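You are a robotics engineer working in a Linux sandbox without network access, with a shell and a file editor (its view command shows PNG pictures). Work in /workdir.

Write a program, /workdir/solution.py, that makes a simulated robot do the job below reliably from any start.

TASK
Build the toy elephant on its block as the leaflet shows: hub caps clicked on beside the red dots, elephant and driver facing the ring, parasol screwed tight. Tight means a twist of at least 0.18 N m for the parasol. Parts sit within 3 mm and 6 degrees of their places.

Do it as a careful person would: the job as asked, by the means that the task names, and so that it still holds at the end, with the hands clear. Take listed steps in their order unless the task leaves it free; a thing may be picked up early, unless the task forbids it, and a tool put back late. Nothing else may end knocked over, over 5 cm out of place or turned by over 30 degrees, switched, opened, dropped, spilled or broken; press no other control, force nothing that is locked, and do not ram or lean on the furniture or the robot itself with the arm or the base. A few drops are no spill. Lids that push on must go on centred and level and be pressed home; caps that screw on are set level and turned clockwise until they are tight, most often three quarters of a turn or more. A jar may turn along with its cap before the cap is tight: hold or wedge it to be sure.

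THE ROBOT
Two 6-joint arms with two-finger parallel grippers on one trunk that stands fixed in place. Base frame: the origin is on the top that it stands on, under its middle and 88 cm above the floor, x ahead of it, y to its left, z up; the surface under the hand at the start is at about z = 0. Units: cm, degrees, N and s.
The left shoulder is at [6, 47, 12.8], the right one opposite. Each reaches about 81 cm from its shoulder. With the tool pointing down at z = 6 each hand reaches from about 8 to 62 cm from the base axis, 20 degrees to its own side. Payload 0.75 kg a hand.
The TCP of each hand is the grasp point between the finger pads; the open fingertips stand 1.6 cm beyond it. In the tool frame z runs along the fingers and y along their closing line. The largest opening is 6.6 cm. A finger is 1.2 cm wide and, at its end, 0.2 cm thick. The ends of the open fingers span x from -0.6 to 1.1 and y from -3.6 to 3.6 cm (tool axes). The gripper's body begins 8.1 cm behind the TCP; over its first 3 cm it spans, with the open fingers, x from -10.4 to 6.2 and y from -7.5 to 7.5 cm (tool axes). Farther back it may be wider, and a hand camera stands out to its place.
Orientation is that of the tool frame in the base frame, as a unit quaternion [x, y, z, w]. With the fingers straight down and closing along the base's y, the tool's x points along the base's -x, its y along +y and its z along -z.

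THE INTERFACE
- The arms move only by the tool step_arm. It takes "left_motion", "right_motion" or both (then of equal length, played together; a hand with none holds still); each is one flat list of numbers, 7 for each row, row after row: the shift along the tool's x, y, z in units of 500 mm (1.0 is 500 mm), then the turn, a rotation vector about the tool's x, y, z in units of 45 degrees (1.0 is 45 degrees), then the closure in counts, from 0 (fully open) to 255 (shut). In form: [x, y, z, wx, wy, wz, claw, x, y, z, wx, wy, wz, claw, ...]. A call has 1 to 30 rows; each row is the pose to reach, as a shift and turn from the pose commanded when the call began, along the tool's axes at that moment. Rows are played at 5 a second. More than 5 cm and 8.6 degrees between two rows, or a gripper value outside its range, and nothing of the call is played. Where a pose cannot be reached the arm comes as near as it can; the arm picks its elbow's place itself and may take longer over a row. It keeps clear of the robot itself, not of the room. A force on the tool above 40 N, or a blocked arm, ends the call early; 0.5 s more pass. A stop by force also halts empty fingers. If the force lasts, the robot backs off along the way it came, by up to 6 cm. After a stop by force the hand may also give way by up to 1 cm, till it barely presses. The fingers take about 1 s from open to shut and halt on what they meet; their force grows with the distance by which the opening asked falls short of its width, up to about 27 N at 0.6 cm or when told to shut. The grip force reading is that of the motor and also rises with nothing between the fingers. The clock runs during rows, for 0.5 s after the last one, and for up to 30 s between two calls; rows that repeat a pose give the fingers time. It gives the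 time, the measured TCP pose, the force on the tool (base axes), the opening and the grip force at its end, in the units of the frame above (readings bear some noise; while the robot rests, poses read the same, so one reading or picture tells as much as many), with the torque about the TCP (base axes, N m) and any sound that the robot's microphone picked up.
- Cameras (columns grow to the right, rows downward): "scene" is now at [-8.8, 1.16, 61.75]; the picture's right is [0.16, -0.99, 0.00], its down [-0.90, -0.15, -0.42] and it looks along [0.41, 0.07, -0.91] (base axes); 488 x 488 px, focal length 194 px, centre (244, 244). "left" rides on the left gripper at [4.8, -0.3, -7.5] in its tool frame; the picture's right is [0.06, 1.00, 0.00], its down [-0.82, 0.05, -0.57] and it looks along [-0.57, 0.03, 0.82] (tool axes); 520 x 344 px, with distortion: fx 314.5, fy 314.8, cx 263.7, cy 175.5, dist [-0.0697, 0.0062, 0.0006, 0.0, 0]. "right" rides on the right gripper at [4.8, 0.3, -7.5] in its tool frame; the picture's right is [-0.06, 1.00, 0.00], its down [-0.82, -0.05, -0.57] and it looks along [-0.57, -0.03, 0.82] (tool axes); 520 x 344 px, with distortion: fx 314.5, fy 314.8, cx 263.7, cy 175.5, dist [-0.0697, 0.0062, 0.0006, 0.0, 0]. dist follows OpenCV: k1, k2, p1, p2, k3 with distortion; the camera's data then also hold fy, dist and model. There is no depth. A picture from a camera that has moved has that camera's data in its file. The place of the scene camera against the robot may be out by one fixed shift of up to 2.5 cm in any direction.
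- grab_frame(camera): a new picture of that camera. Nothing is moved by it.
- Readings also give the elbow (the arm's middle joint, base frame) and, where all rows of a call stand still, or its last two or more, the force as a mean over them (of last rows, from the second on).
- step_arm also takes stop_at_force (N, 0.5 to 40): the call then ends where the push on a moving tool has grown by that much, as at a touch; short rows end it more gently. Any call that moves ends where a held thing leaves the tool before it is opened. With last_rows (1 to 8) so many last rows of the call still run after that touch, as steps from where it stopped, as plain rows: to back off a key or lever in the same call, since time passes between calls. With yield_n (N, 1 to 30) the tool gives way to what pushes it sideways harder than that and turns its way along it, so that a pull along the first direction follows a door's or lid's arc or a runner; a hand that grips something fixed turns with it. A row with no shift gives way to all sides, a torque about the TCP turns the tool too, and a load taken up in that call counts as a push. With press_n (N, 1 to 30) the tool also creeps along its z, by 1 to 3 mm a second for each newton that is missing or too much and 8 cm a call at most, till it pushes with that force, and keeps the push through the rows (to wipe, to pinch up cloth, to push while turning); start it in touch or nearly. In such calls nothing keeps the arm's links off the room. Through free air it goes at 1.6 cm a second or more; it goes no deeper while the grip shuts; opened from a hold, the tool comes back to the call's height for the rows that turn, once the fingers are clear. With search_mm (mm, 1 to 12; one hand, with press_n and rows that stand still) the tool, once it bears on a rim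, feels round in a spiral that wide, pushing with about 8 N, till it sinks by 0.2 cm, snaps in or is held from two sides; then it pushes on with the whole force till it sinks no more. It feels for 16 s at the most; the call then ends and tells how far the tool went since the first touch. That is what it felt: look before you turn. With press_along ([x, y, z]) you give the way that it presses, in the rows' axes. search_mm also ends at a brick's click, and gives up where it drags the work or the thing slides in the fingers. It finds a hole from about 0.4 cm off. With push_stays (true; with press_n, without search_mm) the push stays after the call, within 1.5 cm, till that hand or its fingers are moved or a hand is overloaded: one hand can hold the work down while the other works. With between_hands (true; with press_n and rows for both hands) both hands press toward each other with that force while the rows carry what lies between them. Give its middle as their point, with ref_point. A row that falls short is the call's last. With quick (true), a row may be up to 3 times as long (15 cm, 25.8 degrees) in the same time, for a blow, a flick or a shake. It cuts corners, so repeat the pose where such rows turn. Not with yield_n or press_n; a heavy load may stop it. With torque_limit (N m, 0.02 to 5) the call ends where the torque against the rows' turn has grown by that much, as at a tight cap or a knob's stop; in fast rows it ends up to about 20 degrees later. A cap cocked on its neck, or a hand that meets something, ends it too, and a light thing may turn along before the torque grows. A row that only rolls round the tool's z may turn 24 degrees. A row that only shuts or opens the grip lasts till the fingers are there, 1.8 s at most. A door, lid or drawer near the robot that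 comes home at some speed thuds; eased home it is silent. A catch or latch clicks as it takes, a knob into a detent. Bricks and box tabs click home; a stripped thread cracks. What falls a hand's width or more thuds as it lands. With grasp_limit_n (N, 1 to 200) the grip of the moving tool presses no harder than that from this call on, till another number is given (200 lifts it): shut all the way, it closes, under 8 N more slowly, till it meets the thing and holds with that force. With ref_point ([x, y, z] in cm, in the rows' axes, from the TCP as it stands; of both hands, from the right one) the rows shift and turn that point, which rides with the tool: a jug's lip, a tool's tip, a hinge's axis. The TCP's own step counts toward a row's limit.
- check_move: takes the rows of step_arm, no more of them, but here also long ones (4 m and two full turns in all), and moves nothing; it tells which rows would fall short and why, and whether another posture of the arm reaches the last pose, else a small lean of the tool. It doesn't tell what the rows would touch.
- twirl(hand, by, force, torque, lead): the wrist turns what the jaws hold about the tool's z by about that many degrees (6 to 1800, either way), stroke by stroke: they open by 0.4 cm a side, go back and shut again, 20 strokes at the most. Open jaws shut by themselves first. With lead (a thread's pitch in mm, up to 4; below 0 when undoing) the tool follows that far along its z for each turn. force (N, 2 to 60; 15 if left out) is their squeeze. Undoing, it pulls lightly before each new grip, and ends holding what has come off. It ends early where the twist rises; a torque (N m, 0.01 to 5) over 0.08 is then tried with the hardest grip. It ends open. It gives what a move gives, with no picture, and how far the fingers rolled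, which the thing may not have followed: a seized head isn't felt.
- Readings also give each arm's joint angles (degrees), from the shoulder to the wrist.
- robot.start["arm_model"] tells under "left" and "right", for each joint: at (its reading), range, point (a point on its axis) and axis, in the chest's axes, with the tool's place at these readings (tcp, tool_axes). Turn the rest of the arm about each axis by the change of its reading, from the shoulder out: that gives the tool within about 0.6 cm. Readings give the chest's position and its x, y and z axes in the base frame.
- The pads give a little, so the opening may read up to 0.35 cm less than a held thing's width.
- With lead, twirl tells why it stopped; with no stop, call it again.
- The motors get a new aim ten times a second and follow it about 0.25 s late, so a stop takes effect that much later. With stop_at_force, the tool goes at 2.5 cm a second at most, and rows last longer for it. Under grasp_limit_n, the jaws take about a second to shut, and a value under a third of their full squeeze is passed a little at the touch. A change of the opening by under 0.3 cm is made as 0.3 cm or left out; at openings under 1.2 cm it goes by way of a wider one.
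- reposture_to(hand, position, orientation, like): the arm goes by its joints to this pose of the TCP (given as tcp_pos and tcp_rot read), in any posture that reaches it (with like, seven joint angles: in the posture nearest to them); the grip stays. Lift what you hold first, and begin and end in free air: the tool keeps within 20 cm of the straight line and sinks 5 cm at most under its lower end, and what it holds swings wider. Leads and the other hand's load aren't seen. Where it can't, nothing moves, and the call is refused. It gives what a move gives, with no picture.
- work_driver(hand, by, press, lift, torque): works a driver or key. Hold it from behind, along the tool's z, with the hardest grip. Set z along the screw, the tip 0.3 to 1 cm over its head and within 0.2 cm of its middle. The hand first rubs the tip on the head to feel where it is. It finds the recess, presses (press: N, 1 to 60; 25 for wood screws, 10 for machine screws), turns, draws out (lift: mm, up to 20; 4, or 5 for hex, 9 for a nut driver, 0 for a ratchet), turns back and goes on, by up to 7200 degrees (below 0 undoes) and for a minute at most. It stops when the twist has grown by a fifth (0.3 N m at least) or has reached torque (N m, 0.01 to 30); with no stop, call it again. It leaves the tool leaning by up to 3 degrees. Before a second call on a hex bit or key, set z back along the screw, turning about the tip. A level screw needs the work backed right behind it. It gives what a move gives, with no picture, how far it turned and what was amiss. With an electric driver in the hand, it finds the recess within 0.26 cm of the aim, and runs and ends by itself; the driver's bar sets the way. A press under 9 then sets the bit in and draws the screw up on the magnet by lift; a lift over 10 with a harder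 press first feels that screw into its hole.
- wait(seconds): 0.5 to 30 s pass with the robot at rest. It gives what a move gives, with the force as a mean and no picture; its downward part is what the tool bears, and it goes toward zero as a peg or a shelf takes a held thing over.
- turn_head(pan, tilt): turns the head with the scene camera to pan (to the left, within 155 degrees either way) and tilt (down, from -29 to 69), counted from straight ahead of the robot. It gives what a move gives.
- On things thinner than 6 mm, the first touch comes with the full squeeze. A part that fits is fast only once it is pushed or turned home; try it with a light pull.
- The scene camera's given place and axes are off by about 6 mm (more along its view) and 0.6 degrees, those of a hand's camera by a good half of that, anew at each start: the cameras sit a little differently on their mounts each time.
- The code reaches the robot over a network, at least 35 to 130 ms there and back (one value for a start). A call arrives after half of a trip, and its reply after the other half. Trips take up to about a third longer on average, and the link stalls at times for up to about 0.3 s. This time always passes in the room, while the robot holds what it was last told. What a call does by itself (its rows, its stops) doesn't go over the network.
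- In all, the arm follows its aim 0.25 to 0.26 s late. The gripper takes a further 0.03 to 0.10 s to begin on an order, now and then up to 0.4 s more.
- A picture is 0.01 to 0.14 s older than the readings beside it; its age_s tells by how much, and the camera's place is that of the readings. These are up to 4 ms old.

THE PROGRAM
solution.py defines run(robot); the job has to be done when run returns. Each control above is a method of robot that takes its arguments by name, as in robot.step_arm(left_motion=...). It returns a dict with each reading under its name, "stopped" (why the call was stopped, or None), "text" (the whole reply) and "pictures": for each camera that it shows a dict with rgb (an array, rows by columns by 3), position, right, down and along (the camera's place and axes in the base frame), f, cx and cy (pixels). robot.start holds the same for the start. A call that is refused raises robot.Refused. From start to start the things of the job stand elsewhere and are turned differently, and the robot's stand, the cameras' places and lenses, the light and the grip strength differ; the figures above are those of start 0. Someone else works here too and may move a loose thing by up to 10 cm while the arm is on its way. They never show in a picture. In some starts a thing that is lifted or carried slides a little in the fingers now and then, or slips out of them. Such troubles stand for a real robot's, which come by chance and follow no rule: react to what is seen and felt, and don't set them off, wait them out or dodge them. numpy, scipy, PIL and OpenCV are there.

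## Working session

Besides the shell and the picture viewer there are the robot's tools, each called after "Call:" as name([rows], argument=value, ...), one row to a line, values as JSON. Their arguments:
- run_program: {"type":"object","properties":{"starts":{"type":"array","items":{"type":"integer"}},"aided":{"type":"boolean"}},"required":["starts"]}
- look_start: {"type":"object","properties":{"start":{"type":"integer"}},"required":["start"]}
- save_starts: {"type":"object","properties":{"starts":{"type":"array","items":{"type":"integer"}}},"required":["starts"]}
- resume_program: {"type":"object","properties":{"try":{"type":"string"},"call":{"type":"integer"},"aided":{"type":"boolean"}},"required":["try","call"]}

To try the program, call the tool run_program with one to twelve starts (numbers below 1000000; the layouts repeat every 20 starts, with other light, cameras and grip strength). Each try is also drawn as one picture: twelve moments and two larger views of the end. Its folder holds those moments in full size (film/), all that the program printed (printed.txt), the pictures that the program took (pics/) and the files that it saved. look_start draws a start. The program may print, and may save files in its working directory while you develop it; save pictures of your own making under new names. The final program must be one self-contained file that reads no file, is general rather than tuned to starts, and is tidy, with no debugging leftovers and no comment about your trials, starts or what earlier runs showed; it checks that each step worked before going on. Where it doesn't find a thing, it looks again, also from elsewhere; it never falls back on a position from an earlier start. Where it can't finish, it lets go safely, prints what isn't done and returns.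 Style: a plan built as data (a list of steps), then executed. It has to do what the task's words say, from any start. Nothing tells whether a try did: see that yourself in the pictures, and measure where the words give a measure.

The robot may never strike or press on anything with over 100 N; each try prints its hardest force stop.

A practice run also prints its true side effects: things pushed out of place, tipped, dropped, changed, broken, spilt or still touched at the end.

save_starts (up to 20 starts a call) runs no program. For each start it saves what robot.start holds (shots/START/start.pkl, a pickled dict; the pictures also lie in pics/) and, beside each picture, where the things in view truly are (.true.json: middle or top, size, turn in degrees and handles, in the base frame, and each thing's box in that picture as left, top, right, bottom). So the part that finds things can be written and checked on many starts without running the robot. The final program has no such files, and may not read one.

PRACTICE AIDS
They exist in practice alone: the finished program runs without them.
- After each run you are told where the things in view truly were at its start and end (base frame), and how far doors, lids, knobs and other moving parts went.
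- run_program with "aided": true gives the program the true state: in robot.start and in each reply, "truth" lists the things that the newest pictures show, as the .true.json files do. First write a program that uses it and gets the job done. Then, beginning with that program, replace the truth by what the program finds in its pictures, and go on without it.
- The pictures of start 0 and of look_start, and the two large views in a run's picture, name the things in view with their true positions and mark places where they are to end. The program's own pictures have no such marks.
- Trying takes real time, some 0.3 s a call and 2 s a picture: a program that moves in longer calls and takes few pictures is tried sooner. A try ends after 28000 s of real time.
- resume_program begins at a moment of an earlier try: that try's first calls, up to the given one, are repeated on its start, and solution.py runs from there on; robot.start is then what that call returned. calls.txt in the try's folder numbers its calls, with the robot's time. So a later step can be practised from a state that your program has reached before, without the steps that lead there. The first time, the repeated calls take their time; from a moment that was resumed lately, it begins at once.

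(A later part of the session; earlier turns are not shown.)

Call:
run_program(starts=[45,46,51,40,57,47,49,50])

```text
start 45: the program ran to its end; ended at 1947 s after 1037 calls; force stops 1, the hardest at 40 N; side effects: none; picture: runs/031_start45/film.png
truly, at the start (base frame, cm): wheeled axle middle [15.0, 4.1, 3.0], turned 102.0 degrees; spoked wheel middle [15.8, -14.6, 3.0], turned 25.0 degrees; wheeled axle middle [21.6, 5.5, 3.0], turned 102.0 degrees; spoked wheel middle [21.9, -11.7, 3.0], turned 25.0 degrees; brass elephant middle [46.1, 24.2, 5.0], turned -176.0 degrees; red saddle middle [30.7, 7.5, 1.7], turned 123.0 degrees; round seat middle [35.1, 35.0, 1.0], turned 149.0 degrees; elephant driver middle [36.2, -20.4, 2.0], turned -110.0 degrees; red hub cap middle [18.5, -20.2, 3.0], turned 26.0 degrees; red hub cap middle [24.7, -17.3, 3.0], turned 26.0 degrees; parasol middle [44.3, -37.5, 2.4], turned -167.0 degrees; toy cart middle [36.8, -2.0, 4.7], turned -90.0 degrees; wheel rack middle [20.3, -15.8, 1.2], turned -65.0 degrees; axle rest middle [18.3, 5.0, 1.6], turned -78.0 degrees; parasol block middle [46.6, -27.0, 1.0], turned -90.0 degrees; toy elephant leaflet middle [64.1, -1.0, 13.3], turned -89.0 degrees
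truly, at the end (base frame, cm): wheeled axle middle [33.1, -2.2, 4.3], turned -3.0 degrees; spoked wheel middle [41.8, -5.9, 4.2], turned 177.0 degrees; wheeled axle middle [41.9, -2.6, 4.3], turned 175.0 degrees; spoked wheel middle [33.0, -5.6, 4.2], turned -3.0 degrees; brass elephant middle [35.5, -1.8, 10.0], turned -94.0 degrees; red saddle middle [37.9, -1.9, 12.0], turned -96.0 degrees; round seat middle [38.0, -2.0, 14.7], turned 11.0 degrees; elephant driver middle [32.7, -1.6, 16.1], turned -94.0 degrees; parasol middle [38.0, -2.0, 17.9], turned 105.0 degrees; parasol block middle [46.6, -27.0, 1.0], turned -90.0 degrees; wheel rack middle [20.3, -15.8, 1.2], turned -65.0 degrees
Setback: the front cap does not click on.
Setback: the driver does not go in.
Setback: the driver does not go in.
undone [] calls 1037

start 46: the program ran to its end; ended at 1287 s after 659 calls; force stops 0; side effects: none; picture: runs/031_start46/film.png
truly, at the start (base frame, cm): wheeled axle middle [13.5, 14.4, 3.0], turned 93.0 degrees; spoked wheel middle [9.9, -15.0, 3.0], turned 4.0 degrees; wheeled axle middle [20.3, 14.8, 3.0], turned 93.0 degrees; spoked wheel middle [16.7, -14.5, 3.0], turned 4.0 degrees; brass elephant middle [33.3, 21.8, 5.0], turned -176.0 degrees; red saddle middle [28.8, 37.8, 1.7], turned -75.0 degrees; round seat middle [5.7, 20.6, 1.0], turned 146.0 degrees; elephant driver middle [30.5, -14.9, 2.0], turned -49.0 degrees; red hub cap middle [10.4, -21.2, 3.0], turned 4.0 degrees; red hub cap middle [17.2, -20.7, 3.0], turned 4.0 degrees; parasol middle [34.2, -38.8, 2.4], turned 81.0 degrees; toy cart middle [21.8, -2.0, 4.7], turned -90.0 degrees; toy elephant leaflet middle [50.0, 2.4, 13.3], turned -90.0 degrees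; parasol block middle [31.6, -27.0, 1.0], turned -90.0 degrees; axle rest middle [16.9, 14.8, 1.6], turned -87.0 degrees; wheel rack middle [13.7, -17.7, 1.2], turned -86.0 degrees
truly, at the end (base frame, cm): wheeled axle middle [18.2, -2.3, 4.3], turned -1.0 degrees; spoked wheel middle [26.8, -6.0, 4.2], turned 177.0 degrees; wheeled axle middle [27.0, -2.6, 4.3], turned 177.0 degrees; spoked wheel middle [18.0, -5.6, 4.2], turned -3.0 degrees; brass elephant middle [20.5, -1.9, 10.0], turned -94.0 degrees; red saddle middle [23.0, -2.1, 12.0], turned -94.0 degrees; round seat middle [23.0, -2.1, 14.7], turned -178.0 degrees; elephant driver middle [17.7, -1.7, 16.1], turned -96.0 degrees; red hub cap middle [26.8, -7.2, 4.3], turned 177.0 degrees; red hub cap middle [18.0, -6.9, 4.3], turned -2.0 degrees; parasol middle [23.0, -2.1, 17.9], turned 120.0 degrees; parasol block middle [31.5, -26.5, 1.0], turned -87.0 degrees; wheel rack middle [13.7, -17.9, 1.2], turned -86.0 degrees; axle rest middle [16.9, 16.9, 1.6], turned -87.0 degrees
Setback: the right hand was stopped on its way.
undone [] calls 659

start 51: the program ran to its end; ended at 1269 s after 642 calls; force stops 0; side effects: none; picture: runs/031_start51/film.png
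truly, at the start (base frame, cm): wheeled axle middle [13.3, 13.0, 3.0], turned 114.0 degrees; spoked wheel middle [9.7, -15.3, 3.0], turned 27.0 degrees; wheeled axle middle [19.5, 15.8, 3.0], turned 114.0 degrees; spoked wheel middle [15.8, -12.2, 3.0], turned 27.0 degrees; brass elephant middle [29.5, 13.9, 5.0], turned -2.0 degrees; red saddle middle [15.5, 33.6, 1.7], turned -12.0 degrees; round seat middle [41.7, 22.1, 1.0], turned -170.0 degrees; elephant driver middle [32.8, -16.3, 2.0], turned 78.0 degrees; red hub cap middle [12.6, -20.8, 3.0], turned 27.0 degrees; parasol middle [21.7, -37.9, 2.4], turned -23.0 degrees; toy elephant leaflet middle [47.8, -6.2, 13.3], turned -88.0 degrees; toy cart middle [21.8, -2.0, 4.7], turned -90.0 degrees; axle rest middle [16.3, 14.6, 1.6], turned -66.0 degrees; parasol block middle [31.6, -27.0, 1.0], turned -90.0 degrees; wheel rack middle [14.2, -16.4, 1.2], turned -63.0 degrees
truly, at the end (base frame, cm): wheeled axle middle [18.1, -2.2, 4.3], turned -3.0 degrees; spoked wheel middle [26.8, -5.9, 4.2], turned 177.0 degrees; wheeled axle middle [26.9, -2.6, 4.3], turned 177.0 degrees; spoked wheel middle [18.0, -5.6, 4.2], turned -2.0 degrees; brass elephant middle [20.5, -1.9, 10.0], turned -94.0 degrees; red saddle middle [23.0, -2.1, 12.0], turned 86.0 degrees; round seat middle [22.9, -2.1, 14.7], turned -163.0 degrees; elephant driver middle [17.6, -1.7, 16.1], turned -92.0 degrees; red hub cap middle [26.7, -7.2, 4.3], turned 177.0 degrees; parasol middle [22.9, -2.0, 17.9], turned -35.0 degrees; parasol block middle [31.6, -27.0, 1.0], turned -90.0 degrees; wheel rack middle [14.1, -16.3, 1.2], turned -63.0 degrees
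undone [] calls 642

start 40: the program ran to its end; ended at 883 s after 449 calls; force stops 0; side effects: none; picture: runs/031_start40/film.png
truly, at the start (base frame, cm): wheeled axle middle [12.8, 26.3, 3.0], turned 66.0 degrees; spoked wheel middle [10.3, -12.8, 3.0], turned -25.0 degrees; wheeled axle middle [19.0, 23.6, 3.0], turned 66.0 degrees; spoked wheel middle [16.4, -15.7, 3.0], turned -25.0 degrees; brass elephant middle [33.0, 19.7, 5.0], turned -12.0 degrees; red saddle middle [20.0, 43.8, 1.7], turned -163.0 degrees; round seat middle [18.6, 11.6, 1.0], turned 5.0 degrees; elephant driver middle [27.0, -4.2, 2.0], turned 125.0 degrees; parasol middle [28.5, -26.8, 3.0], turned -165.0 degrees; toy elephant leaflet middle [48.7, 3.6, 13.3], turned -90.0 degrees; axle rest middle [16.0, 25.1, 1.6], turned -114.0 degrees; toy cart middle [21.8, 3.0, 4.7], turned -90.0 degrees; parasol block middle [36.8, -24.2, 1.0], turned -119.0 degrees
truly, at the end (base frame, cm): wheeled axle middle [18.3, 2.6, 4.3], turned 0.0 degrees; spoked wheel middle [27.0, -0.9, 4.2], turned 61.0 degrees; wheeled axle middle [27.1, 2.5, 4.3], turned 0.0 degrees; spoked wheel middle [18.3, -0.8, 4.2], turned 0.0 degrees; brass elephant middle [20.6, 2.8, 10.0], turned -90.0 degrees; red saddle middle [20.0, 43.8, 1.7], turned -163.0 degrees; round seat middle [5.8, 11.9, 1.0], turned -45.0 degrees; elephant driver middle [24.2, -11.9, 2.0], turned 29.0 degrees; parasol middle [28.5, -26.8, 3.0], turned -165.0 degrees; parasol block middle [36.8, -24.2, 1.0], turned -119.0 degrees; axle rest middle [16.2, 24.9, 1.6], turned -113.0 degrees; wheel rack middle [12.0, -17.1, 1.2], turned -115.0 degrees
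Setback: the left hand does not get to its goal.
Setback: the left hand met something.
Setback: the left hand met something.
Setback: the left hand met something.
Setback: the left hand met something.
Setback: the left hand met something.
undone ['saddle', 'seat', 'driver', 'parasol'] calls 449

start 57: the program ran to its end; ended at 538 s after 262 calls; force stops 2, the hardest at 41 N; side effects: none; picture: runs/031_start57/film.png
truly, at the start (base frame, cm): wheeled axle middle [14.4, 10.5, 3.0], turned 112.0 degrees; spoked wheel middle [13.1, -16.3, 3.0], turned -10.0 degrees; wheeled axle middle [20.7, 13.0, 3.0], turned 112.0 degrees; spoked wheel middle [19.8, -17.5, 3.0], turned -10.0 degrees; brass elephant middle [30.9, 16.1, 5.0], turned 2.0 degrees; red saddle middle [1.5, 13.4, 1.7], turned -95.0 degrees; round seat middle [37.7, 24.7, 1.0], turned 0.0 degrees; elephant driver middle [32.2, -21.2, 2.0], turned -162.0 degrees; parasol middle [37.0, -40.5, 2.4], turned -145.0 degrees; toy cart middle [21.8, -7.0, 4.7], turned -90.0 degrees; axle rest middle [17.5, 11.9, 1.6], turned -68.0 degrees; toy elephant leaflet middle [49.6, -7.8, 13.3], turned -90.0 degrees; wheel rack middle [16.0, -19.9, 1.2], turned -100.0 degrees; parasol block middle [31.6, -32.0, 1.0], turned -90.0 degrees
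truly, at the end (base frame, cm): wheeled axle middle [18.4, -7.5, 4.3], turned 86.0 degrees; spoked wheel middle [3.5, 4.5, 2.4], turned -23.0 degrees; wheeled axle middle [27.2, -7.5, 4.3], turned -180.0 degrees; spoked wheel middle [18.4, -10.8, 4.2], turned 14.0 degrees; brass elephant middle [30.9, 16.1, 5.0], turned 2.0 degrees; red saddle middle [1.5, 13.4, 1.7], turned -95.0 degrees; round seat middle [37.7, 24.7, 1.0], turned 0.0 degrees; elephant driver middle [32.2, -21.2, 2.0], turned -162.0 degrees; red hub cap middle [18.7, -23.7, 3.0], turned -10.0 degrees; parasol middle [37.0, -40.5, 2.4], turned -145.0 degrees; parasol block middle [31.6, -32.0, 1.0], turned -90.0 degrees; wheel rack middle [16.0, -19.9, 1.2], turned -100.0 degrees
Setback: the left hand met something.
Setback: the rear axle does not go home.
Setback: the rear wheel has left the fingers.
Setback: the rear wheel has left the fingers.
Setback: the left hand met something.
undone ['rear wheel', 'front cap', 'rear cap', 'elephant', 'saddle', 'seat', 'driver', 'parasol'] calls 262

start 47: the program ran to its end; ended at 1449 s after 769 calls; force stops 0; side effects: none; picture: runs/031_start47/film.png
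truly, at the start (base frame, cm): wheeled axle middle [23.5, 23.7, 3.0], turned 93.0 degrees; spoked wheel middle [12.3, -9.0, 3.0], turned -13.0 degrees; wheeled axle middle [30.3, 24.1, 3.0], turned 93.0 degrees; spoked wheel middle [18.9, -10.6, 3.0], turned -13.0 degrees; brass elephant middle [41.2, 24.1, 5.0], turned -16.0 degrees; red saddle middle [40.9, 41.9, 1.7], turned -21.0 degrees; round seat middle [13.3, 23.7, 1.0], turned -31.0 degrees; elephant driver middle [35.7, -6.8, 2.0], turned 49.0 degrees; red hub cap middle [10.9, -15.1, 3.0], turned -13.0 degrees; parasol middle [27.4, -29.4, 3.0], turned 164.0 degrees; toy cart middle [31.7, 3.0, 4.7], turned -90.0 degrees; wheel rack middle [15.0, -12.8, 1.2], turned -103.0 degrees; axle rest middle [26.9, 24.1, 1.6], turned -87.0 degrees; toy elephant leaflet middle [57.8, -0.6, 13.3], turned -91.0 degrees; parasol block middle [34.4, -28.9, 1.0], turned -119.0 degrees
truly, at the end (base frame, cm): wheeled axle middle [28.2, 2.8, 4.3], turned -4.0 degrees; wheeled axle middle [37.0, 2.4, 4.3], turned 176.0 degrees; spoked wheel middle [28.0, -0.5, 4.2], turned -6.0 degrees; brass elephant middle [30.5, 3.2, 10.0], turned -95.0 degrees; red saddle middle [32.9, 3.0, 12.0], turned 85.0 degrees; round seat middle [33.0, 3.0, 14.7], turned 43.0 degrees; elephant driver middle [27.7, 3.4, 16.1], turned -93.0 degrees; red hub cap middle [36.7, -2.2, 4.3], turned -3.0 degrees; parasol middle [33.0, 3.0, 17.9], turned -142.0 degrees; parasol block middle [34.4, -28.9, 1.0], turned -119.0 degrees; axle rest middle [26.9, 24.1, 1.6], turned -87.0 degrees
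undone [] calls 769

start 49: the program ran to its end; ended at 916 s after 438 calls; force stops 4, the hardest at 47 N; side effects: none; picture: runs/031_start49/film.png
truly, at the start (base frame, cm): wheeled axle middle [10.6, 13.8, 3.0], turned 88.0 degrees; spoked wheel middle [16.6, -17.7, 3.0], turned 0.0 degrees; wheeled axle middle [17.4, 13.6, 3.0], turned 88.0 degrees; spoked wheel middle [23.4, -17.7, 3.0], turned 0.0 degrees; brass elephant middle [30.4, 6.4, 5.0], turned -20.0 degrees; red saddle middle [36.4, 24.3, 1.7], turned 19.0 degrees; round seat middle [20.9, 32.6, 1.0], turned -107.0 degrees; elephant driver middle [35.9, -16.1, 2.0], turned 27.0 degrees; red hub cap middle [16.7, -23.9, 3.0], turned 1.0 degrees; red hub cap middle [23.5, -23.9, 3.0], turned 1.0 degrees; parasol middle [34.2, -25.4, 2.4], turned 36.0 degrees; toy elephant leaflet middle [49.0, -7.0, 13.3], turned -90.0 degrees; toy cart middle [21.8, -7.0, 4.7], turned -90.0 degrees; wheel rack middle [20.1, -20.7, 1.2], turned -90.0 degrees; axle rest middle [14.0, 13.9, 1.6], turned -92.0 degrees; parasol block middle [31.6, -32.0, 1.0], turned -90.0 degrees
truly, at the end (base frame, cm): wheeled axle middle [23.4, 2.0, 1.4], turned 58.0 degrees; spoked wheel middle [28.8, -13.4, 0.5], turned 155.0 degrees; wheeled axle middle [36.9, 3.1, 4.7], turned 125.0 degrees; spoked wheel middle [15.0, -11.8, 0.9], turned 37.0 degrees; brass elephant middle [30.2, 20.8, 5.0], turned -180.0 degrees; red saddle middle [36.4, 24.3, 1.7], turned 19.0 degrees; round seat middle [20.9, 32.6, 1.0], turned -107.0 degrees; elephant driver middle [35.9, -16.1, 2.0], turned 27.0 degrees; red hub cap middle [6.2, -9.0, 0.8], turned 60.0 degrees; parasol middle [34.2, -25.4, 2.4],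 turned 36.0 degrees; parasol block middle [31.6, -32.0, 1.0], turned -90.0 degrees; wheel rack middle [20.1, -20.7, 1.2], turned -89.0 degrees
Setback: no hand finds a way to move the elephant.
Setback: no hand finds a way to move the elephant.
Setback: no hand finds a way to move the elephant.
Setback: no hand finds a way to move the elephant.
Setback: the left hand met something.
Setback: the left hand does not get to its goal.
Setback: the left hand met something.
Setback: the left hand met something.
Setback: the left hand met something.
undone ['rear cap', 'elephant', 'saddle', 'seat', 'driver', 'parasol'] calls 438

start 50: the program ran to its end; ended at 1174 s after 519 calls; force stops 0; side effects: none; picture: runs/031_start50/film.png
truly, at the start (base frame, cm): wheeled axle middle [26.8, 19.3, 3.0], turned 95.0 degrees; spoked wheel middle [21.1, -12.5, 3.0], turned 6.0 degrees; wheeled axle middle [33.6, 19.8, 3.0], turned 95.0 degrees; spoked wheel middle [27.9, -11.7, 3.0], turned 6.0 degrees; brass elephant middle [43.3, 15.1, 5.0], turned 178.0 degrees; red saddle middle [35.4, 38.2, 1.7], turned 44.0 degrees; round seat middle [13.8, 19.1, 1.0], turned 59.0 degrees; elephant driver middle [50.4, -3.3, 2.0], turned 87.0 degrees; red hub cap middle [21.9, -18.7, 3.0], turned 7.0 degrees; red hub cap middle [28.6, -17.9, 3.0], turned 7.0 degrees; parasol middle [40.1, -12.0, 2.4], turned 148.0 degrees; toy cart middle [36.8, -2.0, 4.7], turned -90.0 degrees; axle rest middle [30.2, 19.7, 1.6], turned -85.0 degrees; wheel rack middle [24.9, -15.1, 1.2], turned -84.0 degrees; parasol block middle [46.6, -27.0, 1.0], turned -90.0 degrees; toy elephant leaflet middle [64.7, -0.5, 13.3], turned -90.0 degrees
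truly, at the end (base frame, cm): wheeled axle middle [33.3, -2.3, 4.3], turned 2.0 degrees; spoked wheel middle [42.2, -5.5, 4.2], turned -110.0 degrees; wheeled axle middle [42.1, -2.2, 4.3], turned -178.0 degrees; spoked wheel middle [33.4, -5.7, 4.2], turned 2.0 degrees; brass elephant middle [16.2, 2.7, 5.0], turned 89.0 degrees; red saddle middle [35.4, 38.2, 1.7], turned 44.0 degrees; round seat middle [13.8, 19.1, 1.0], turned 59.0 degrees; elephant driver middle [50.4, -3.3, 2.0], turned 87.0 degrees; red hub cap middle [21.7, -18.8, 3.0], turned 7.0 degrees; parasol middle [5.1, -14.7, 2.4], turned -61.0 degrees; parasol block middle [46.6, -27.0, 1.0], turned -90.0 degrees; axle rest middle [30.2, 19.7, 1.6], turned -86.0 degrees; wheel rack middle [24.8, -15.2, 1.2], turned -83.0 degrees
Setback: the front cap does not click on.
Setback: the right hand was stopped on its way.
Setback: the fingers missed the front cap.
Setback: the front cap is nowhere to be seen.
Setback: the front cap is nowhere to be seen.
undone ['front cap', 'rear cap', 'elephant', 'saddle', 'seat', 'driver', 'parasol'] calls 519
```

```bash
cd /workdir; ls; ls src dev; wc -l src/*; ls runs | tail -12; ps aux | grep -v grep | grep -E "mem|while|sleep" | head; tail -3 /tmp/mem.txt; cat dev/ov.sh dev/lg.sh
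```

```text
dev
pics
runs
shots
solution.py
src
start0
dev:
an1.py
an2.py
an3.py
ba.py
base0.py
build.py
crop.py
dry.py
dryall.sh
fit1.pkl
fit1.py
fric.py
gba.py
hooks.py
kin0.py
kinerr.py
kinfit.py
lg.sh
lib.py
m_cart.py
m_finger.py
mk.py
ov.sh
plot.py
refine.py
replay.py
shape0.pkl
sheet.py
show.py
stiff.py
sub.py
t_search.py
topview.py
tr.py
truescene.py
tune.py
x_feel.py
x_hyst.py
x_job.py
x_leaf.py
x_settle.py
x_survey.py
x_torque.py
zoom.py

src:
a_geometry.py
b_shapes.py
c_kinematics.py
c_models.py
d_vision.py
e_belief.py
f_scene.py
g_hand.py
h_eyes.py
i_grips.py
j_handling.py
k_builder.py
l_builder.py
m_plan.py
    96 src/a_geometry.py
   118 src/b_shapes.py
    65 src/c_kinematics.py
   158 src/c_models.py
   240 src/d_vision.py
   186 src/e_belief.py
   213 src/f_scene.py
   321 src/g_hand.py
   148 src/h_eyes.py
    82 src/i_grips.py
   176 src/j_handling.py
   241 src/k_builder.py
   124 src/l_builder.py
    20 src/m_plan.py
  2188 total
029_start13
029_start18
029_start7
030_start2
031_start40
031_start45
031_start46
031_start47
031_start49
031_start50
031_start51
031_start57
agent     7176  0.0  0.0   7696  3452 ?        S    14:34   0:00 sleep 60
431
343
371
#!/bin/bash
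# ov.sh run [from to]: an outline of a run
/workdir/dev/lg.sh $1 ${2:-0} ${3:-99999} | awk '/STEP|DONE|PICK|PUT|SLIDE|TROUBLE|RECOVER|HUNT|INSPECT|END|REPLY|CONFIRM.*False/' | sed 's/ z \[.*//; s/^\[\([0-9]*\) [0-9]*\]/\1/; s/ cost / c/; s/ lean / l/; s/REPLY step_arm//' | cut -c1-90 | awk '/STEP/{printf "\n"} {printf "%s; ", $0} END{print ""}'
#!/bin/bash
# lg.sh run from to : the log, with the look lines cut to the parts that matter
awk -v a=${2:-0} -v b=${3:-99999} '{n=substr($1,2)+0; if (substr($1,1,1)=="[" && n>=a && n<=b) print}' /workdir/runs/$1/log.txt | python3 -c "
import sys,re
keep=sys.argv[1].split(',') if len(sys.argv)>1 and sys.argv[1] else None
for l in sys.stdin:
    l=re.sub(r' +',' ',l.rstrip()).replace('[ ','[').replace('rows/pace ','').replace('right','R').replace('left','L').replace('front_','f').replace('rear_','r')
    if ' look ' in l:
        w=l.split(); l=' '.join(w[:4]+[x for x in w[4:-2] if not x.endswith('?') and (x.endswith('!') or keep is None or any(k in x for k in keep))])
    print(l[:210])
" "$4"
```

```bash
cd /workdir; cat src/g_hand.py src/h_eyes.py
```

```text
# ---------------------------------------------------------------- moving a hand

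FULL_OPENING, STAND_OFF = 6.6, 4.0
PARKED = np.array([0, -25, 100, 0, 105, 0.0])
STIFFNESS = np.array([300, 470, 640, 120, 150, 25])  # of the joints, in N cm for a degree
SWAY = spread_of(0.08, 0.2)
JITTER = spread_of(0.008, 0.04)
# Balls round the gripper's body in the tool's frame: x, y, z and radius.
HAND_BALLS = np.array([*((0, y, -8.8, 2.9) for y in (-5.6, -2.8, 0, 2.8, 5.6)), (5.2, 0, -8.4, 1.9),
                       (-4.5, 0, -11.5, 3.0), (-8.4, 0, -12.0, 3.8), (0, 0, -13, 4.0), (0, 0, -17, 4.0),
                       (0, 0, -21, 4.8)])


class Trouble(Exception):
    """Something did not go as it should."""


@lru_cache(maxsize=64)
def finger_balls(opening):
    """Small balls along the edges of both fingers."""
    rings = finger_solids(opening)[0].vertices.reshape(-1, 4, 3)
    tip, root = rings[[0, 1], 2:], rings[[7, 2], 2:]
    shares = np.linspace(0, 1, 16) * np.linspace(0.4, 1, 16)
    rails = tip + (root - tip) * shares[:, None, None, None]
    points = np.concatenate([rails, rails.mean(1, keepdims=True)], 1).reshape(-1, 3)
    balls = np.vstack([np.c_[points, 0.03 * (1.6 - points[:, 2])],
                       *((x, opening / 2 + 1.7, -5.6, 1.5) for x in (-1.5, 1.5))])
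    return np.vstack([balls, balls * (1, -1, 1, 1)])


@lru_cache(maxsize=64)
def shape_balls(shape):
    """Balls strewn evenly over a shape."""
    size = shape.radius / 6
    _, first = np.unique(np.round(shape.skin[0] / size), axis=0, return_index=True)
    return np.c_[shape.skin[0][first], np.full(len(first), 0.1)]


def room_among(bodies, middles, radii, most):
    """The room between each ball and the nearest of these (shape, pose) pairs, up to `most`."""
    radii = np.broadcast_to(radii, middles.shape[:-1])
    room = np.full(radii.shape, float(most))
    low, high = middles.reshape(-1, 3).min(0), middles.reshape(-1, 3).max(0)
    for shape, pose in bodies:
        middle = apply(pose, shape.middle)
        if norm(middle - np.clip(middle, low, high)) < shape.radius + most + 5:
            points = apply(inv(pose), middles)
            near = norm(np.maximum(abs(points - shape.middle) - shape.half, 0), axis=-1) - radii < room
            distances = shape.tree.query(points[near], distance_upper_bound=most + 5, eps=0.1)[0]
            room[near] = np.minimum(room[near], distances - radii[near])
    return room


class Hand:
    """One arm with its gripper and camera."""

    def __init__(self, robot, scene, side):
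        self.robot, self.scene, self.side = robot, scene, side
        self.linkage = scene.add(Linkage(side), np.diag([1.0, 1.0, 1.0, 2.2, 2.2, 2.2]) ** 2)
        self.tool = scene.add(Node(parent=self.linkage), SWAY)
        mount = inv(self.read_pose(robot.start)) @ Picture(robot.start["pictures"][side]).read_pose
        self.camera = scene.add(Camera(side, mount, self.tool), spread_of((0.2, 0.2, 0.35), 0.25))
        self.linkage.joints = joints_for(side, self.read_pose(robot.start))
        self.take_reading(robot.start)
        self.aim, self.claw, self.held, self.width = self.joints, 0, None, 0
        # Friction leaves each joint this far from its aim after it has moved down, and after it has moved up.
        self.lag = np.array([(0.12, 2.0, 0.75, 0.15, 0.18, 0.17), (-0.1, 0.08, -0.02, -0.14, -0.19, -0.17)])
        scene.hands[side] = self

    @property
    def joints(self):
        return self.linkage.joints

    @property
    def fingers(self):
        return shape_of(finger_solids, self.opening)

    @property
    def other(self):
        return self.scene.hands[SIDES[1 - SIDES.index(self.side)]]

    def read_pose(self, reply):
        pose = shift(reply[f"{self.side}_tcp_pos"])
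        pose[:3, :3] = Rotation.from_quat(reply[f"{self.side}_tcp_rot"]).as_matrix()
        return pose

    def take_reading(self, reply):
        self.opening = reply[f"{self.side}_opening"]
        self.force, self.torque = np.array(reply[f"{self.side}_ft_force"]), np.array(reply[f"{self.side}_torque"])
        self.take_pose(self.read_pose(reply))

    def take_pose(self, read_pose):
        joints = joints_for(self.side, read_pose)
        self.scene.fade(self.tool, np.exp(-norm(joints - self.joints) / 120), SWAY)
        self.scene.loosen(self.tool, JITTER)
        self.linkage.joints = joints
        self.linkage.correct(0)

    def joints_to(self, pose):
        """The joint readings at which the tool truly has this pose, or these poses."""
        return joints_for(self.side, pose @ inv(self.tool.local)) - self.linkage.offsets

    def pose_at(self, joints):
        return tool_pose(self.side, joints + self.linkage.offsets) @ self.tool.local

    def call(self, method, **arguments):
        try:
            reply = getattr(self.robot, method)(**arguments)
        except self.robot.Refused as refusal:
            raise Trouble(f"the robot refused a move: {refusal}") from None
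        for hand in self.scene.hands.values():
            hand.take_reading(reply)
        self.reply = reply
        self.scene.sounds += str(reply.get("heard", ""))
        return reply

    def play(self, aims, **options):
        """Plays one row for each set of joint aims; tells whether the arm went through with them."""
        aims = np.vstack([spaced(self.side, np.array([self.aim, aims[0]]), 1.0, ease=False)[1:-1], aims])
        for first in range(0, len(aims), 30):
            poses = inv(tool_pose(self.side, self.aim)) @ tool_pose(self.side, aims[first:first + 30])
            rows = [(*twist_of(pose) / np.repeat([50, 45], 3), self.claw) for pose in poses]
            reply = self.call("step_arm", **{f"{self.side}_motion": np.ravel(rows).tolist()}, **options)
            self.aim = aims[first:first + 30][-1]
            if reply["stopped"] or any("reach" in key for key in reply):
                self.take_aim()
                self.other.take_aim()
                self.reply = reply
                return False
        return True

    def friction(self, joints):
        """The middle and the half width of the band in which the joints come to rest about their aims."""
        reach = norm((tool_pose(self.side, joints) @ (0, 0, -13, 1))[..., :2] - SHOULDER[self.side][:2], axis=-1)
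        scale = 1 + np.multiply.outer(reach / 37 - 1, (0, 1, 0, 0, 0, 0))
        return scale * self.lag.mean(0), scale * (self.lag[0] - self.lag[1]) / 2

    def take_aim(self):
        """Makes the arm's aim known again, by aiming where it stands."""
        self.aim = self.joints - self.friction(self.joints)[0]
        pose = tool_pose(self.side, self.aim)
        try:
            self.call("reposture_to", hand=self.side, position=pose[:3, 3].tolist(),
                      orientation=Rotation.from_matrix(pose[:3, :3]).as_quat().tolist())
        except Trouble:
            self.aim = self.joints

    def relax(self):
        """Stops pushing."""
        aim = self.joints - self.friction(self.joints)[0]
        self.play(spaced(self.side, np.array([self.aim, aim]), 0.3)[1:])

    def follow(self, path, pace=1.0, free=True, force=np.zeros(3), **options):
        """Moves through joint readings, each joint aimed ahead by its friction and by its share of a force."""
        path = spaced(self.side, np.vstack([self.joints, path]), pace)
        ahead = np.minimum(np.arange(1, len(path)) + 1, len(path) - 1)
        ways = np.tanh((path[ahead] - path[np.maximum(ahead - 4, 0)]) / (0.04, 0.04, 0.06, 0.12, 0.12, 0.12))
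        torques = force @ self.pose_at(path[-1])[:3, :3] @ np.degrees(jacobian(self.side, path[-1])[:3])
        middle, half = self.friction(path)
        rests = path - middle + torques / STIFFNESS
        aims = rests + half * np.vstack([ways[0], ways])
        done = self.play([*aims, aims[-1], *([aims[-1], rests[-1]] if free else [])], **options)
        if done and free:
            misses = np.clip(self.joints - path[-1], -0.5, 0.5) * (abs(ways[-1]) > 0.9)
            self.lag += misses * np.where([ways[-1] < 0, ways[-1] > 0], 0.35, 0.12)
        return done

    def line_to(self, pose, start=None):
        """Joint readings along a straight way to a pose."""
        start = self.tool.pose if start is None else start
        step = twist_of(inv(start) @ pose)
        count = int(max(norm(step[:3]) / 0.5, norm(step[3:]) / 3)) + 1
        return self.joints_to(np.array([start @ nudge(step * (k + 1) / count) for k in range(count)]))

    def glide(self, pose, pace=0.3, **options):
        path = self.line_to(pose)
        if joint_room(path).min() < 0:
            raise Trouble(f"the {self.side} hand cannot reach there")
        return self.follow(path, pace, **options)

    def error_at(self, pose, point):
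        """How far a point of the tool, in cm, and the tool's axes, in degrees, are from a pose."""
        off = inv(self.tool.pose) @ pose
        return norm(apply(off, point) - point), norm(twist_of(off)[3:])

    def settle(self, pose, point=np.zeros(3), within=0.1, pace=0.3):
        """Goes straight to a pose and corrects until the readings agree."""
        for _ in range(4):
            distance, angle = self.error_at(pose, point)
            if distance < within and angle < 0.4 + 4 * within:
                break
            if not self.glide(pose, pace):
                raise Trouble(f"the {self.side} hand met something")
        if self.error_at(pose, point)[0] > 0.8:
            raise Trouble(f"the {self.side} hand does not get to its goal")

    def grip(self, opening, limit=200):
        self.claw = int(round(255 * (1 - np.clip(opening / FULL_OPENING, 0, 1))))
        self.play([self.aim] * 3, grasp_limit_n=limit)

    # ------------------------------------------------------------ keeping clear

    def balls(self, joints, opening, load):
        """Balls round the arm and its load at many joint readings: their middles, and their radii."""
        links = link_poses(self.side, joints + self.linkage.offsets)
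        tools = links[-1] @ self.tool.local
        balls = [HAND_BALLS, finger_balls(round(opening, 1))]
        if load:
            carried = shape_balls(load[0].shape)
            balls.append(np.c_[apply(load[1], carried[:, :3]), carried[:, 3]])
        balls = np.vstack(balls)
        middles = balls[:, :3] @ np.swapaxes(tools[:, :3, :3], 1, 2) + tools[:, None, :3, 3]
        elbow, wrist = links[2][:, None, :3, 3], links[4][:, None, :3, 3]
        forearm = elbow + (wrist - elbow) * np.linspace(0, 0.85, 6)[:, None]
        return np.concatenate([middles, forearm], 1), np.r_[balls[:, 3], np.full(6, 4.8)]

    def holds(self):
        return self.held is not None and abs(self.opening - self.width) < 0.5

    def load(self):
        return (self.held, self.held.local) if self.held else None

    def clearance(self, joints, opening=None, load=None, but=(), most=3.0, alone=False):
        """The room between the arm and all else at many joint readings; up to `most`, and negative out of reach."""
        joints = np.atleast_2d(joints)
        reached = joint_room(joints) >= 0
        middles, radii = self.balls(np.where(reached[:, None], joints, PARKED),
                                    self.opening if opening is None else opening, load)
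        bodies = self.scene.obstacles([*but, self.held])
        room = np.minimum(middles[..., 2] - radii, room_among(bodies, middles, radii, most))
        if not alone:
            others, other_radii = self.other.balls(self.other.joints[None], self.other.opening, None)
            for large in (other_radii > 1, other_radii <= 1):
                distances, nearest = cKDTree(others[0, large]).query(middles, k=[1, 2, 3], distance_upper_bound=15)
                gaps = (distances - np.r_[other_radii[large], 0][nearest]).min(2) - radii
                room = np.minimum(room, gaps - 1.0)
        return np.where(reached, room.min(1), -9)

    def route(self, goal, margin=1.5):
        """A way through free air to these joint readings, as a list of such readings."""
        stops = [self.joints, goal, PARKED]
        for end in (self.joints, goal):
            pose = self.pose_at(end)
            inward = unit((SHOULDER[self.side] - pose[:3, 3]) * (1, 1, 0))
            ways = [*(Z * up + inward * back for up, back in ((4, 0), (9, 1), (15, 4), (22, 9), (5, 7), (12, 14))),
                    -5 * pose[:3, 2], -11 * pose[:3, 2]]
            stops += list(self.joints_to(np.array([shift(way) @ pose for way in ways])))
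            stops += [end + (0, -lift, 0, 0, 0, 0) for lift in (12, 30)]
        stops = np.array(stops)
        rooms = self.clearance(stops, load=self.load())
        usable = [k for k in range(len(stops)) if k < 2 or rooms[k] > margin]
        queue, reached = [(0.0, 0.0, [0])], set()
        while queue:
            _, length, way = heapq.heappop(queue)
            if way[-1] in reached or (len(way) > 1 and not self.is_clear(stops, rooms, way[-2:], margin)):
                continue
            if way[-1] == 1:
                return stops[way[1:]]
            reached.add(way[-1])
            for k in usable:
                if k not in reached:
                    total = length + travel(stops[way[-1]], stops[k]) + 5
                    heapq.heappush(queue, (total + travel(stops[k], goal), total, way + [k]))
        raise Trouble(f"the {self.side} hand finds no free way")

    def is_clear(self, stops, rooms, leg, margin):
        """Whether a leg keeps the margin, or near its ends at least the room that they have."""
        path = spaced(self.side, stops[leg], 0.3, ease=False)
        needed = np.full(len(path), float(margin))
        for end, steps in zip(leg, (np.arange(len(path)), np.arange(len(path))[::-1])):
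            needed = np.minimum(needed, min(rooms[end] - 0.05, 0.7 * rooms[end]) + 0.12 * steps)
        return all((self.clearance(path[k::4], load=self.load(), most=margin + 0.1) >= needed[k::4]).all()
                   for k in (2, 0, 1, 3) if k < len(path))

    def travel_to(self, joints, margin=1.5, opening=None):
        if not self.follow(self.route(joints, margin), 0.75 if self.held else 1.0):
            raise Trouble(f"the {self.side} hand was stopped on its way")
        if opening is not None and abs(opening - self.opening) > 0.3:
            self.grip(opening)

    def park(self):
        if abs(self.joints - PARKED).max() > 5:
            self.travel_to(PARKED)

    def retreat(self):
        """Opens the empty fingers and backs them out from wherever they are."""
        opening = self.widest_opening(self.tool.pose, self.opening, 0.4, [])
        if 0.3 < self.opening < opening - 0.3:
            self.grip(opening)
        back = self.tool.pose @ shift(0, 0, -STAND_OFF)
        here, there = self.clearance(self.joints_to(np.array([self.tool.pose, back])), most=1.5)
        if there > here + 0.1:
            self.glide(back, 0.25)
        self.park()

    def widest_opening(self, pose, width, least, but):
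        """The widest opening round a part with which the fingers keep clear at a pose."""
        openings = [min(width + gap, FULL_OPENING) for gap in (6, 2.6, 1.8, 1.2, 0.8, least)]
        rooms = np.array([self.clearance(self.joints_to(pose), opening, but=but, alone=True)[0] for opening in openings])
        return openings[np.argmax(rooms >= min(0.4, rooms[-1] - 0.02))]


def travel(joints, others):
    return norm((joints - others) * (1, 1, 0.8, 0.4, 0.4, 0.25))


def spaced(side, path, pace, ease=True):
    """A path of joint angles cut into rows; at pace 1 a row goes 3.2 cm or 6 degrees at the most."""
    counts = abs(np.diff(path, axis=0)).max(1).astype(int) + 1
    fine = np.vstack([path[:1], *(np.linspace(a, b, n + 1)[1:] for a, b, n in zip(path, path[1:], counts))])
    poses = tool_pose(side, fine)
    lengths = np.maximum(norm(np.diff(poses[:, :3, 3], axis=0), axis=1) / 3.2,
                         np.degrees(norm(np.diff(poses[:, :3, :3], axis=0), axis=(1, 2))) / np.sqrt(2) / 6)
    run = np.r_[0, np.cumsum(lengths + 1e-9)] / pace
    speeds = np.ones(int(run[-1]) + 1 + 2 * ease)
    if ease:
        speeds = np.minimum(speeds, 0.34 * np.minimum(np.arange(len(speeds)) + 1, len(speeds) - np.arange(len(speeds))))
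    marks = np.r_[0, np.cumsum(speeds)] / speeds.sum() * run[-1]
    return np.column_stack([np.interp(marks, run, column) for column in fine.T])


# ---------------------------------------------------------------- looking

DOWN = np.diag([-1.0, 1, -1, 1])


def reach_cost(joints):
    """How awkward postures are: it grows near the joints' ends and near full stretch."""
    room = np.nan_to_num(np.minimum(joints - JOINT_RANGE[:, 0], JOINT_RANGE[:, 1] - joints), nan=-1)
    cost = (np.maximum(1 - room / (6, 10, 36, 20, 18, 20), 0) ** 2 * (3, 3, 6, 3, 3, 3)).sum(-1)
    return np.where((room > (1, 3, 6, 3, 3, 3)).all(-1), cost, np.inf)


class Eyes:
    """Takes the pictures and keeps the scene true to them."""

    def __init__(self, robot, scene):
        self.robot, self.scene = robot, scene
        self.hands = list(scene.hands.values())
        self.head = scene.add(Camera("scene", np.eye(4)), spread_of(1.4, 0.5))
        self.finger_looks = dict.fromkeys(SIDES, 0)

    def picture(self, camera):
        picture = Picture(self.robot.grab_frame(camera=camera.name)["pictures"][camera.name])
        if camera is self.head:
            camera.local, camera.mount = picture.read_pose @ inv(camera.mount) @ camera.local, picture.read_pose
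        else:
            self.scene.hands[camera.name].take_pose(picture.read_pose @ inv(camera.mount))
        if camera.table_tint is None:
            camera.table_tint = picture.measure_table()
        picture.table_tint = camera.table_tint
        return picture

    def look(self, hand, slacks=None):
        """Measures all that a hand's camera shows; tells for each thing whether it was there."""
        scene, camera, slacks = self.scene, hand.camera, slacks or {}
        picture = self.last = self.picture(camera)
        if not hand.held and self.finger_looks[hand.side] < 4:
            fit, accept = scene.fit(camera, picture, hand.tool, hand.fingers, [], 0)
            if fit.share > 0.3:
                self.finger_looks[hand.side] += 1
                accept()
        seen = {}
        for thing in scene.in_view(camera, picture, 42):
            if thing.name != "leaflet":
                seen[thing] = scene.measure(camera, picture, thing, slacks.get(thing))
                if thing.fit.points > 40 and not LEAST_SHARE - 0.06 < thing.fit.share < SURE_SHARE:
                    thing.confirmed = seen[thing] or (thing.confirmed and thing.name in STEADY)
        return seen

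    def viewpoints(self, hands, point, distance, elevation, across, hidden):
        """Postures from which a hand's camera sees a point, as (hand, joints), the best first."""
        options = []
        grid = np.array(list(product(range(0, 360, 15), (-24, -12, 0, 12, 24), (1, 1.25, 1.6))))
        for hand in hands:
            mount = hand.camera.local
            poses = np.array([shift(point) @ rz(turned) @ ry(elevation + raised - 55) @ DOWN
                              @ shift(-mount[:3, 3] - mount[:3, 2] * distance * far) for turned, raised, far in grid])
            joints = hand.joints_to(poses)
            costs = reach_cost(joints) + abs(grid[:, 1]) / 15 + 4 * (grid[:, 2] - 1)
            costs += 0.004 * np.nan_to_num([travel(hand.joints, j) for j in joints])
            costs += 5 * ((poses @ mount)[:, :3, 2] @ across) ** 2
            options += [(cost, hand, j, pose @ mount) for cost, j, pose in zip(costs, joints, poses) if cost < np.inf]
        for _, hand, joints, camera in sorted(options, key=lambda option: option[0]):
            blockers = [(shape, inv(camera) @ hand.camera.pose @ pose)
                        for shape, pose in self.scene.bodies(hand.camera, hidden, everything=True)
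                        if shape is not hand.fingers or pose[2, 3] > 12]
            if not covered(apply(inv(camera), [point]), blockers, 0.5)[0] and hand.clearance(joints)[0] > 2.0:
                yield hand, joints

    def go_and_see(self, point, distance, elevation, across=np.zeros(3), hidden=(), hands=None):
        """Brings a free hand's camera to bear on a point, if it can across some direction; gives that hand."""
        free = [hand for hand in hands or self.hands if not hand.held]
        for hand, joints in islice(self.viewpoints(free, point, distance, elevation, across, hidden), 6):
            with suppress(Trouble):
                hand.travel_to(joints, 2.0, opening=FULL_OPENING)
                return hand
        return None

    def overview(self, tilt=58):
        """A picture of the whole table, with the hands out of the way."""
        for hand in self.hands:
            hand.park()
        if abs(self.hands[0].reply["head pan, tilt"] - np.array([0, tilt])).max() > 2:
            self.hands[0].call("turn_head", pan=0, tilt=tilt)
        return self.picture(self.head)

    def confirm(self, thing):
        """Has a close look at where a thing should be, and for it round about."""
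        view = dict(point=thing.middle, distance=19 + thing.shape.radius, elevation=55, hidden=self.scene.family(thing))
        nearest = min(self.hands, key=lambda hand: norm(SHOULDER[hand.side] - thing.middle))
        nearest.other.park()
        hand = self.go_and_see(**view, hands=[nearest])
        if not hand:
            nearest.park()
            hand = self.go_and_see(**view)
        thing.confirmed = False
        if hand:
            seen = self.look(hand, {thing: thing.on_table(thing.pose, 0.5, 10)})
            thing.confirmed |= bool(thing.parent and seen.get(thing))
            if not thing.confirmed and self.scene.search(hand.camera, self.last, thing):
                self.look(hand)
        if not thing.confirmed:
            self.scene.forget(thing)
        return thing.confirmed

    def survey(self):
        """Finds everything on the table, or makes sure that it is still where it was."""
        scene = self.scene
        picture = self.overview()
        loose = [thing for thing in scene.things.values() if thing not in scene.family(scene["cart"])[1:]]
        for thing in loose:
            if thing.found and thing.parent is None and thing.name not in STEADY:
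                fit = scene.fit(self.head, picture, thing, thing.shape, scene.bodies(self.head, [thing]), 0)[0]
                thing.confirmed &= fit.points < 20 or fit.share > HEAD_SHARE
        for thing in loose:
            if not thing.found and (thing.name not in NESTS or thing.name == "parasol"):
                scene.search(self.head, picture, thing)
        for thing in sorted(loose[1:], key=lambda thing: (thing.parent is not None, thing.middle[1])):
            if thing.found and not thing.confirmed:
                self.confirm(thing)
        for thing in loose:
            if not thing.found:
                self.hunt(thing)

    def hunt(self, thing):
        """Looks for a thing that is not where it was, from the head and then with the hands."""
        scene, last_place = self.scene, None if thing.new else thing.middle
        scene.forget(thing)
        picture = self.overview()
        if scene.search(self.head, picture, thing) and (thing.name == "leaflet" or self.confirm(thing)):
            return
        taken = shadow(picture, scene.bodies(self.head), 1) | ~picture.table_area(self.head.pose)
        places = [place for place, _ in seeds(picture, self.head.pose, thing.shape, taken, None)][:3]
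        grid = [np.array([x, y, 0.0]) for x in (10, 27, 44) for y in range(-38, 39, 19) if np.hypot(x, y) > 12]
        if last_place is not None:
            places = [last_place * (1, 1, 0), *places]
            grid.sort(key=lambda place: norm(place - last_place))
        for place in places + grid:
            nearest = min(self.hands, key=lambda hand: norm(SHOULDER[hand.side] - place))
            nearest.other.park()
            hand = self.go_and_see(place + Z, 30, 70, hands=[nearest])
            if hand:
                self.look(hand)
                if scene.search(hand.camera, self.last, thing) and self.confirm(thing):
                    return
        raise Trouble(f"the {thing.name} is nowhere to be seen")
```

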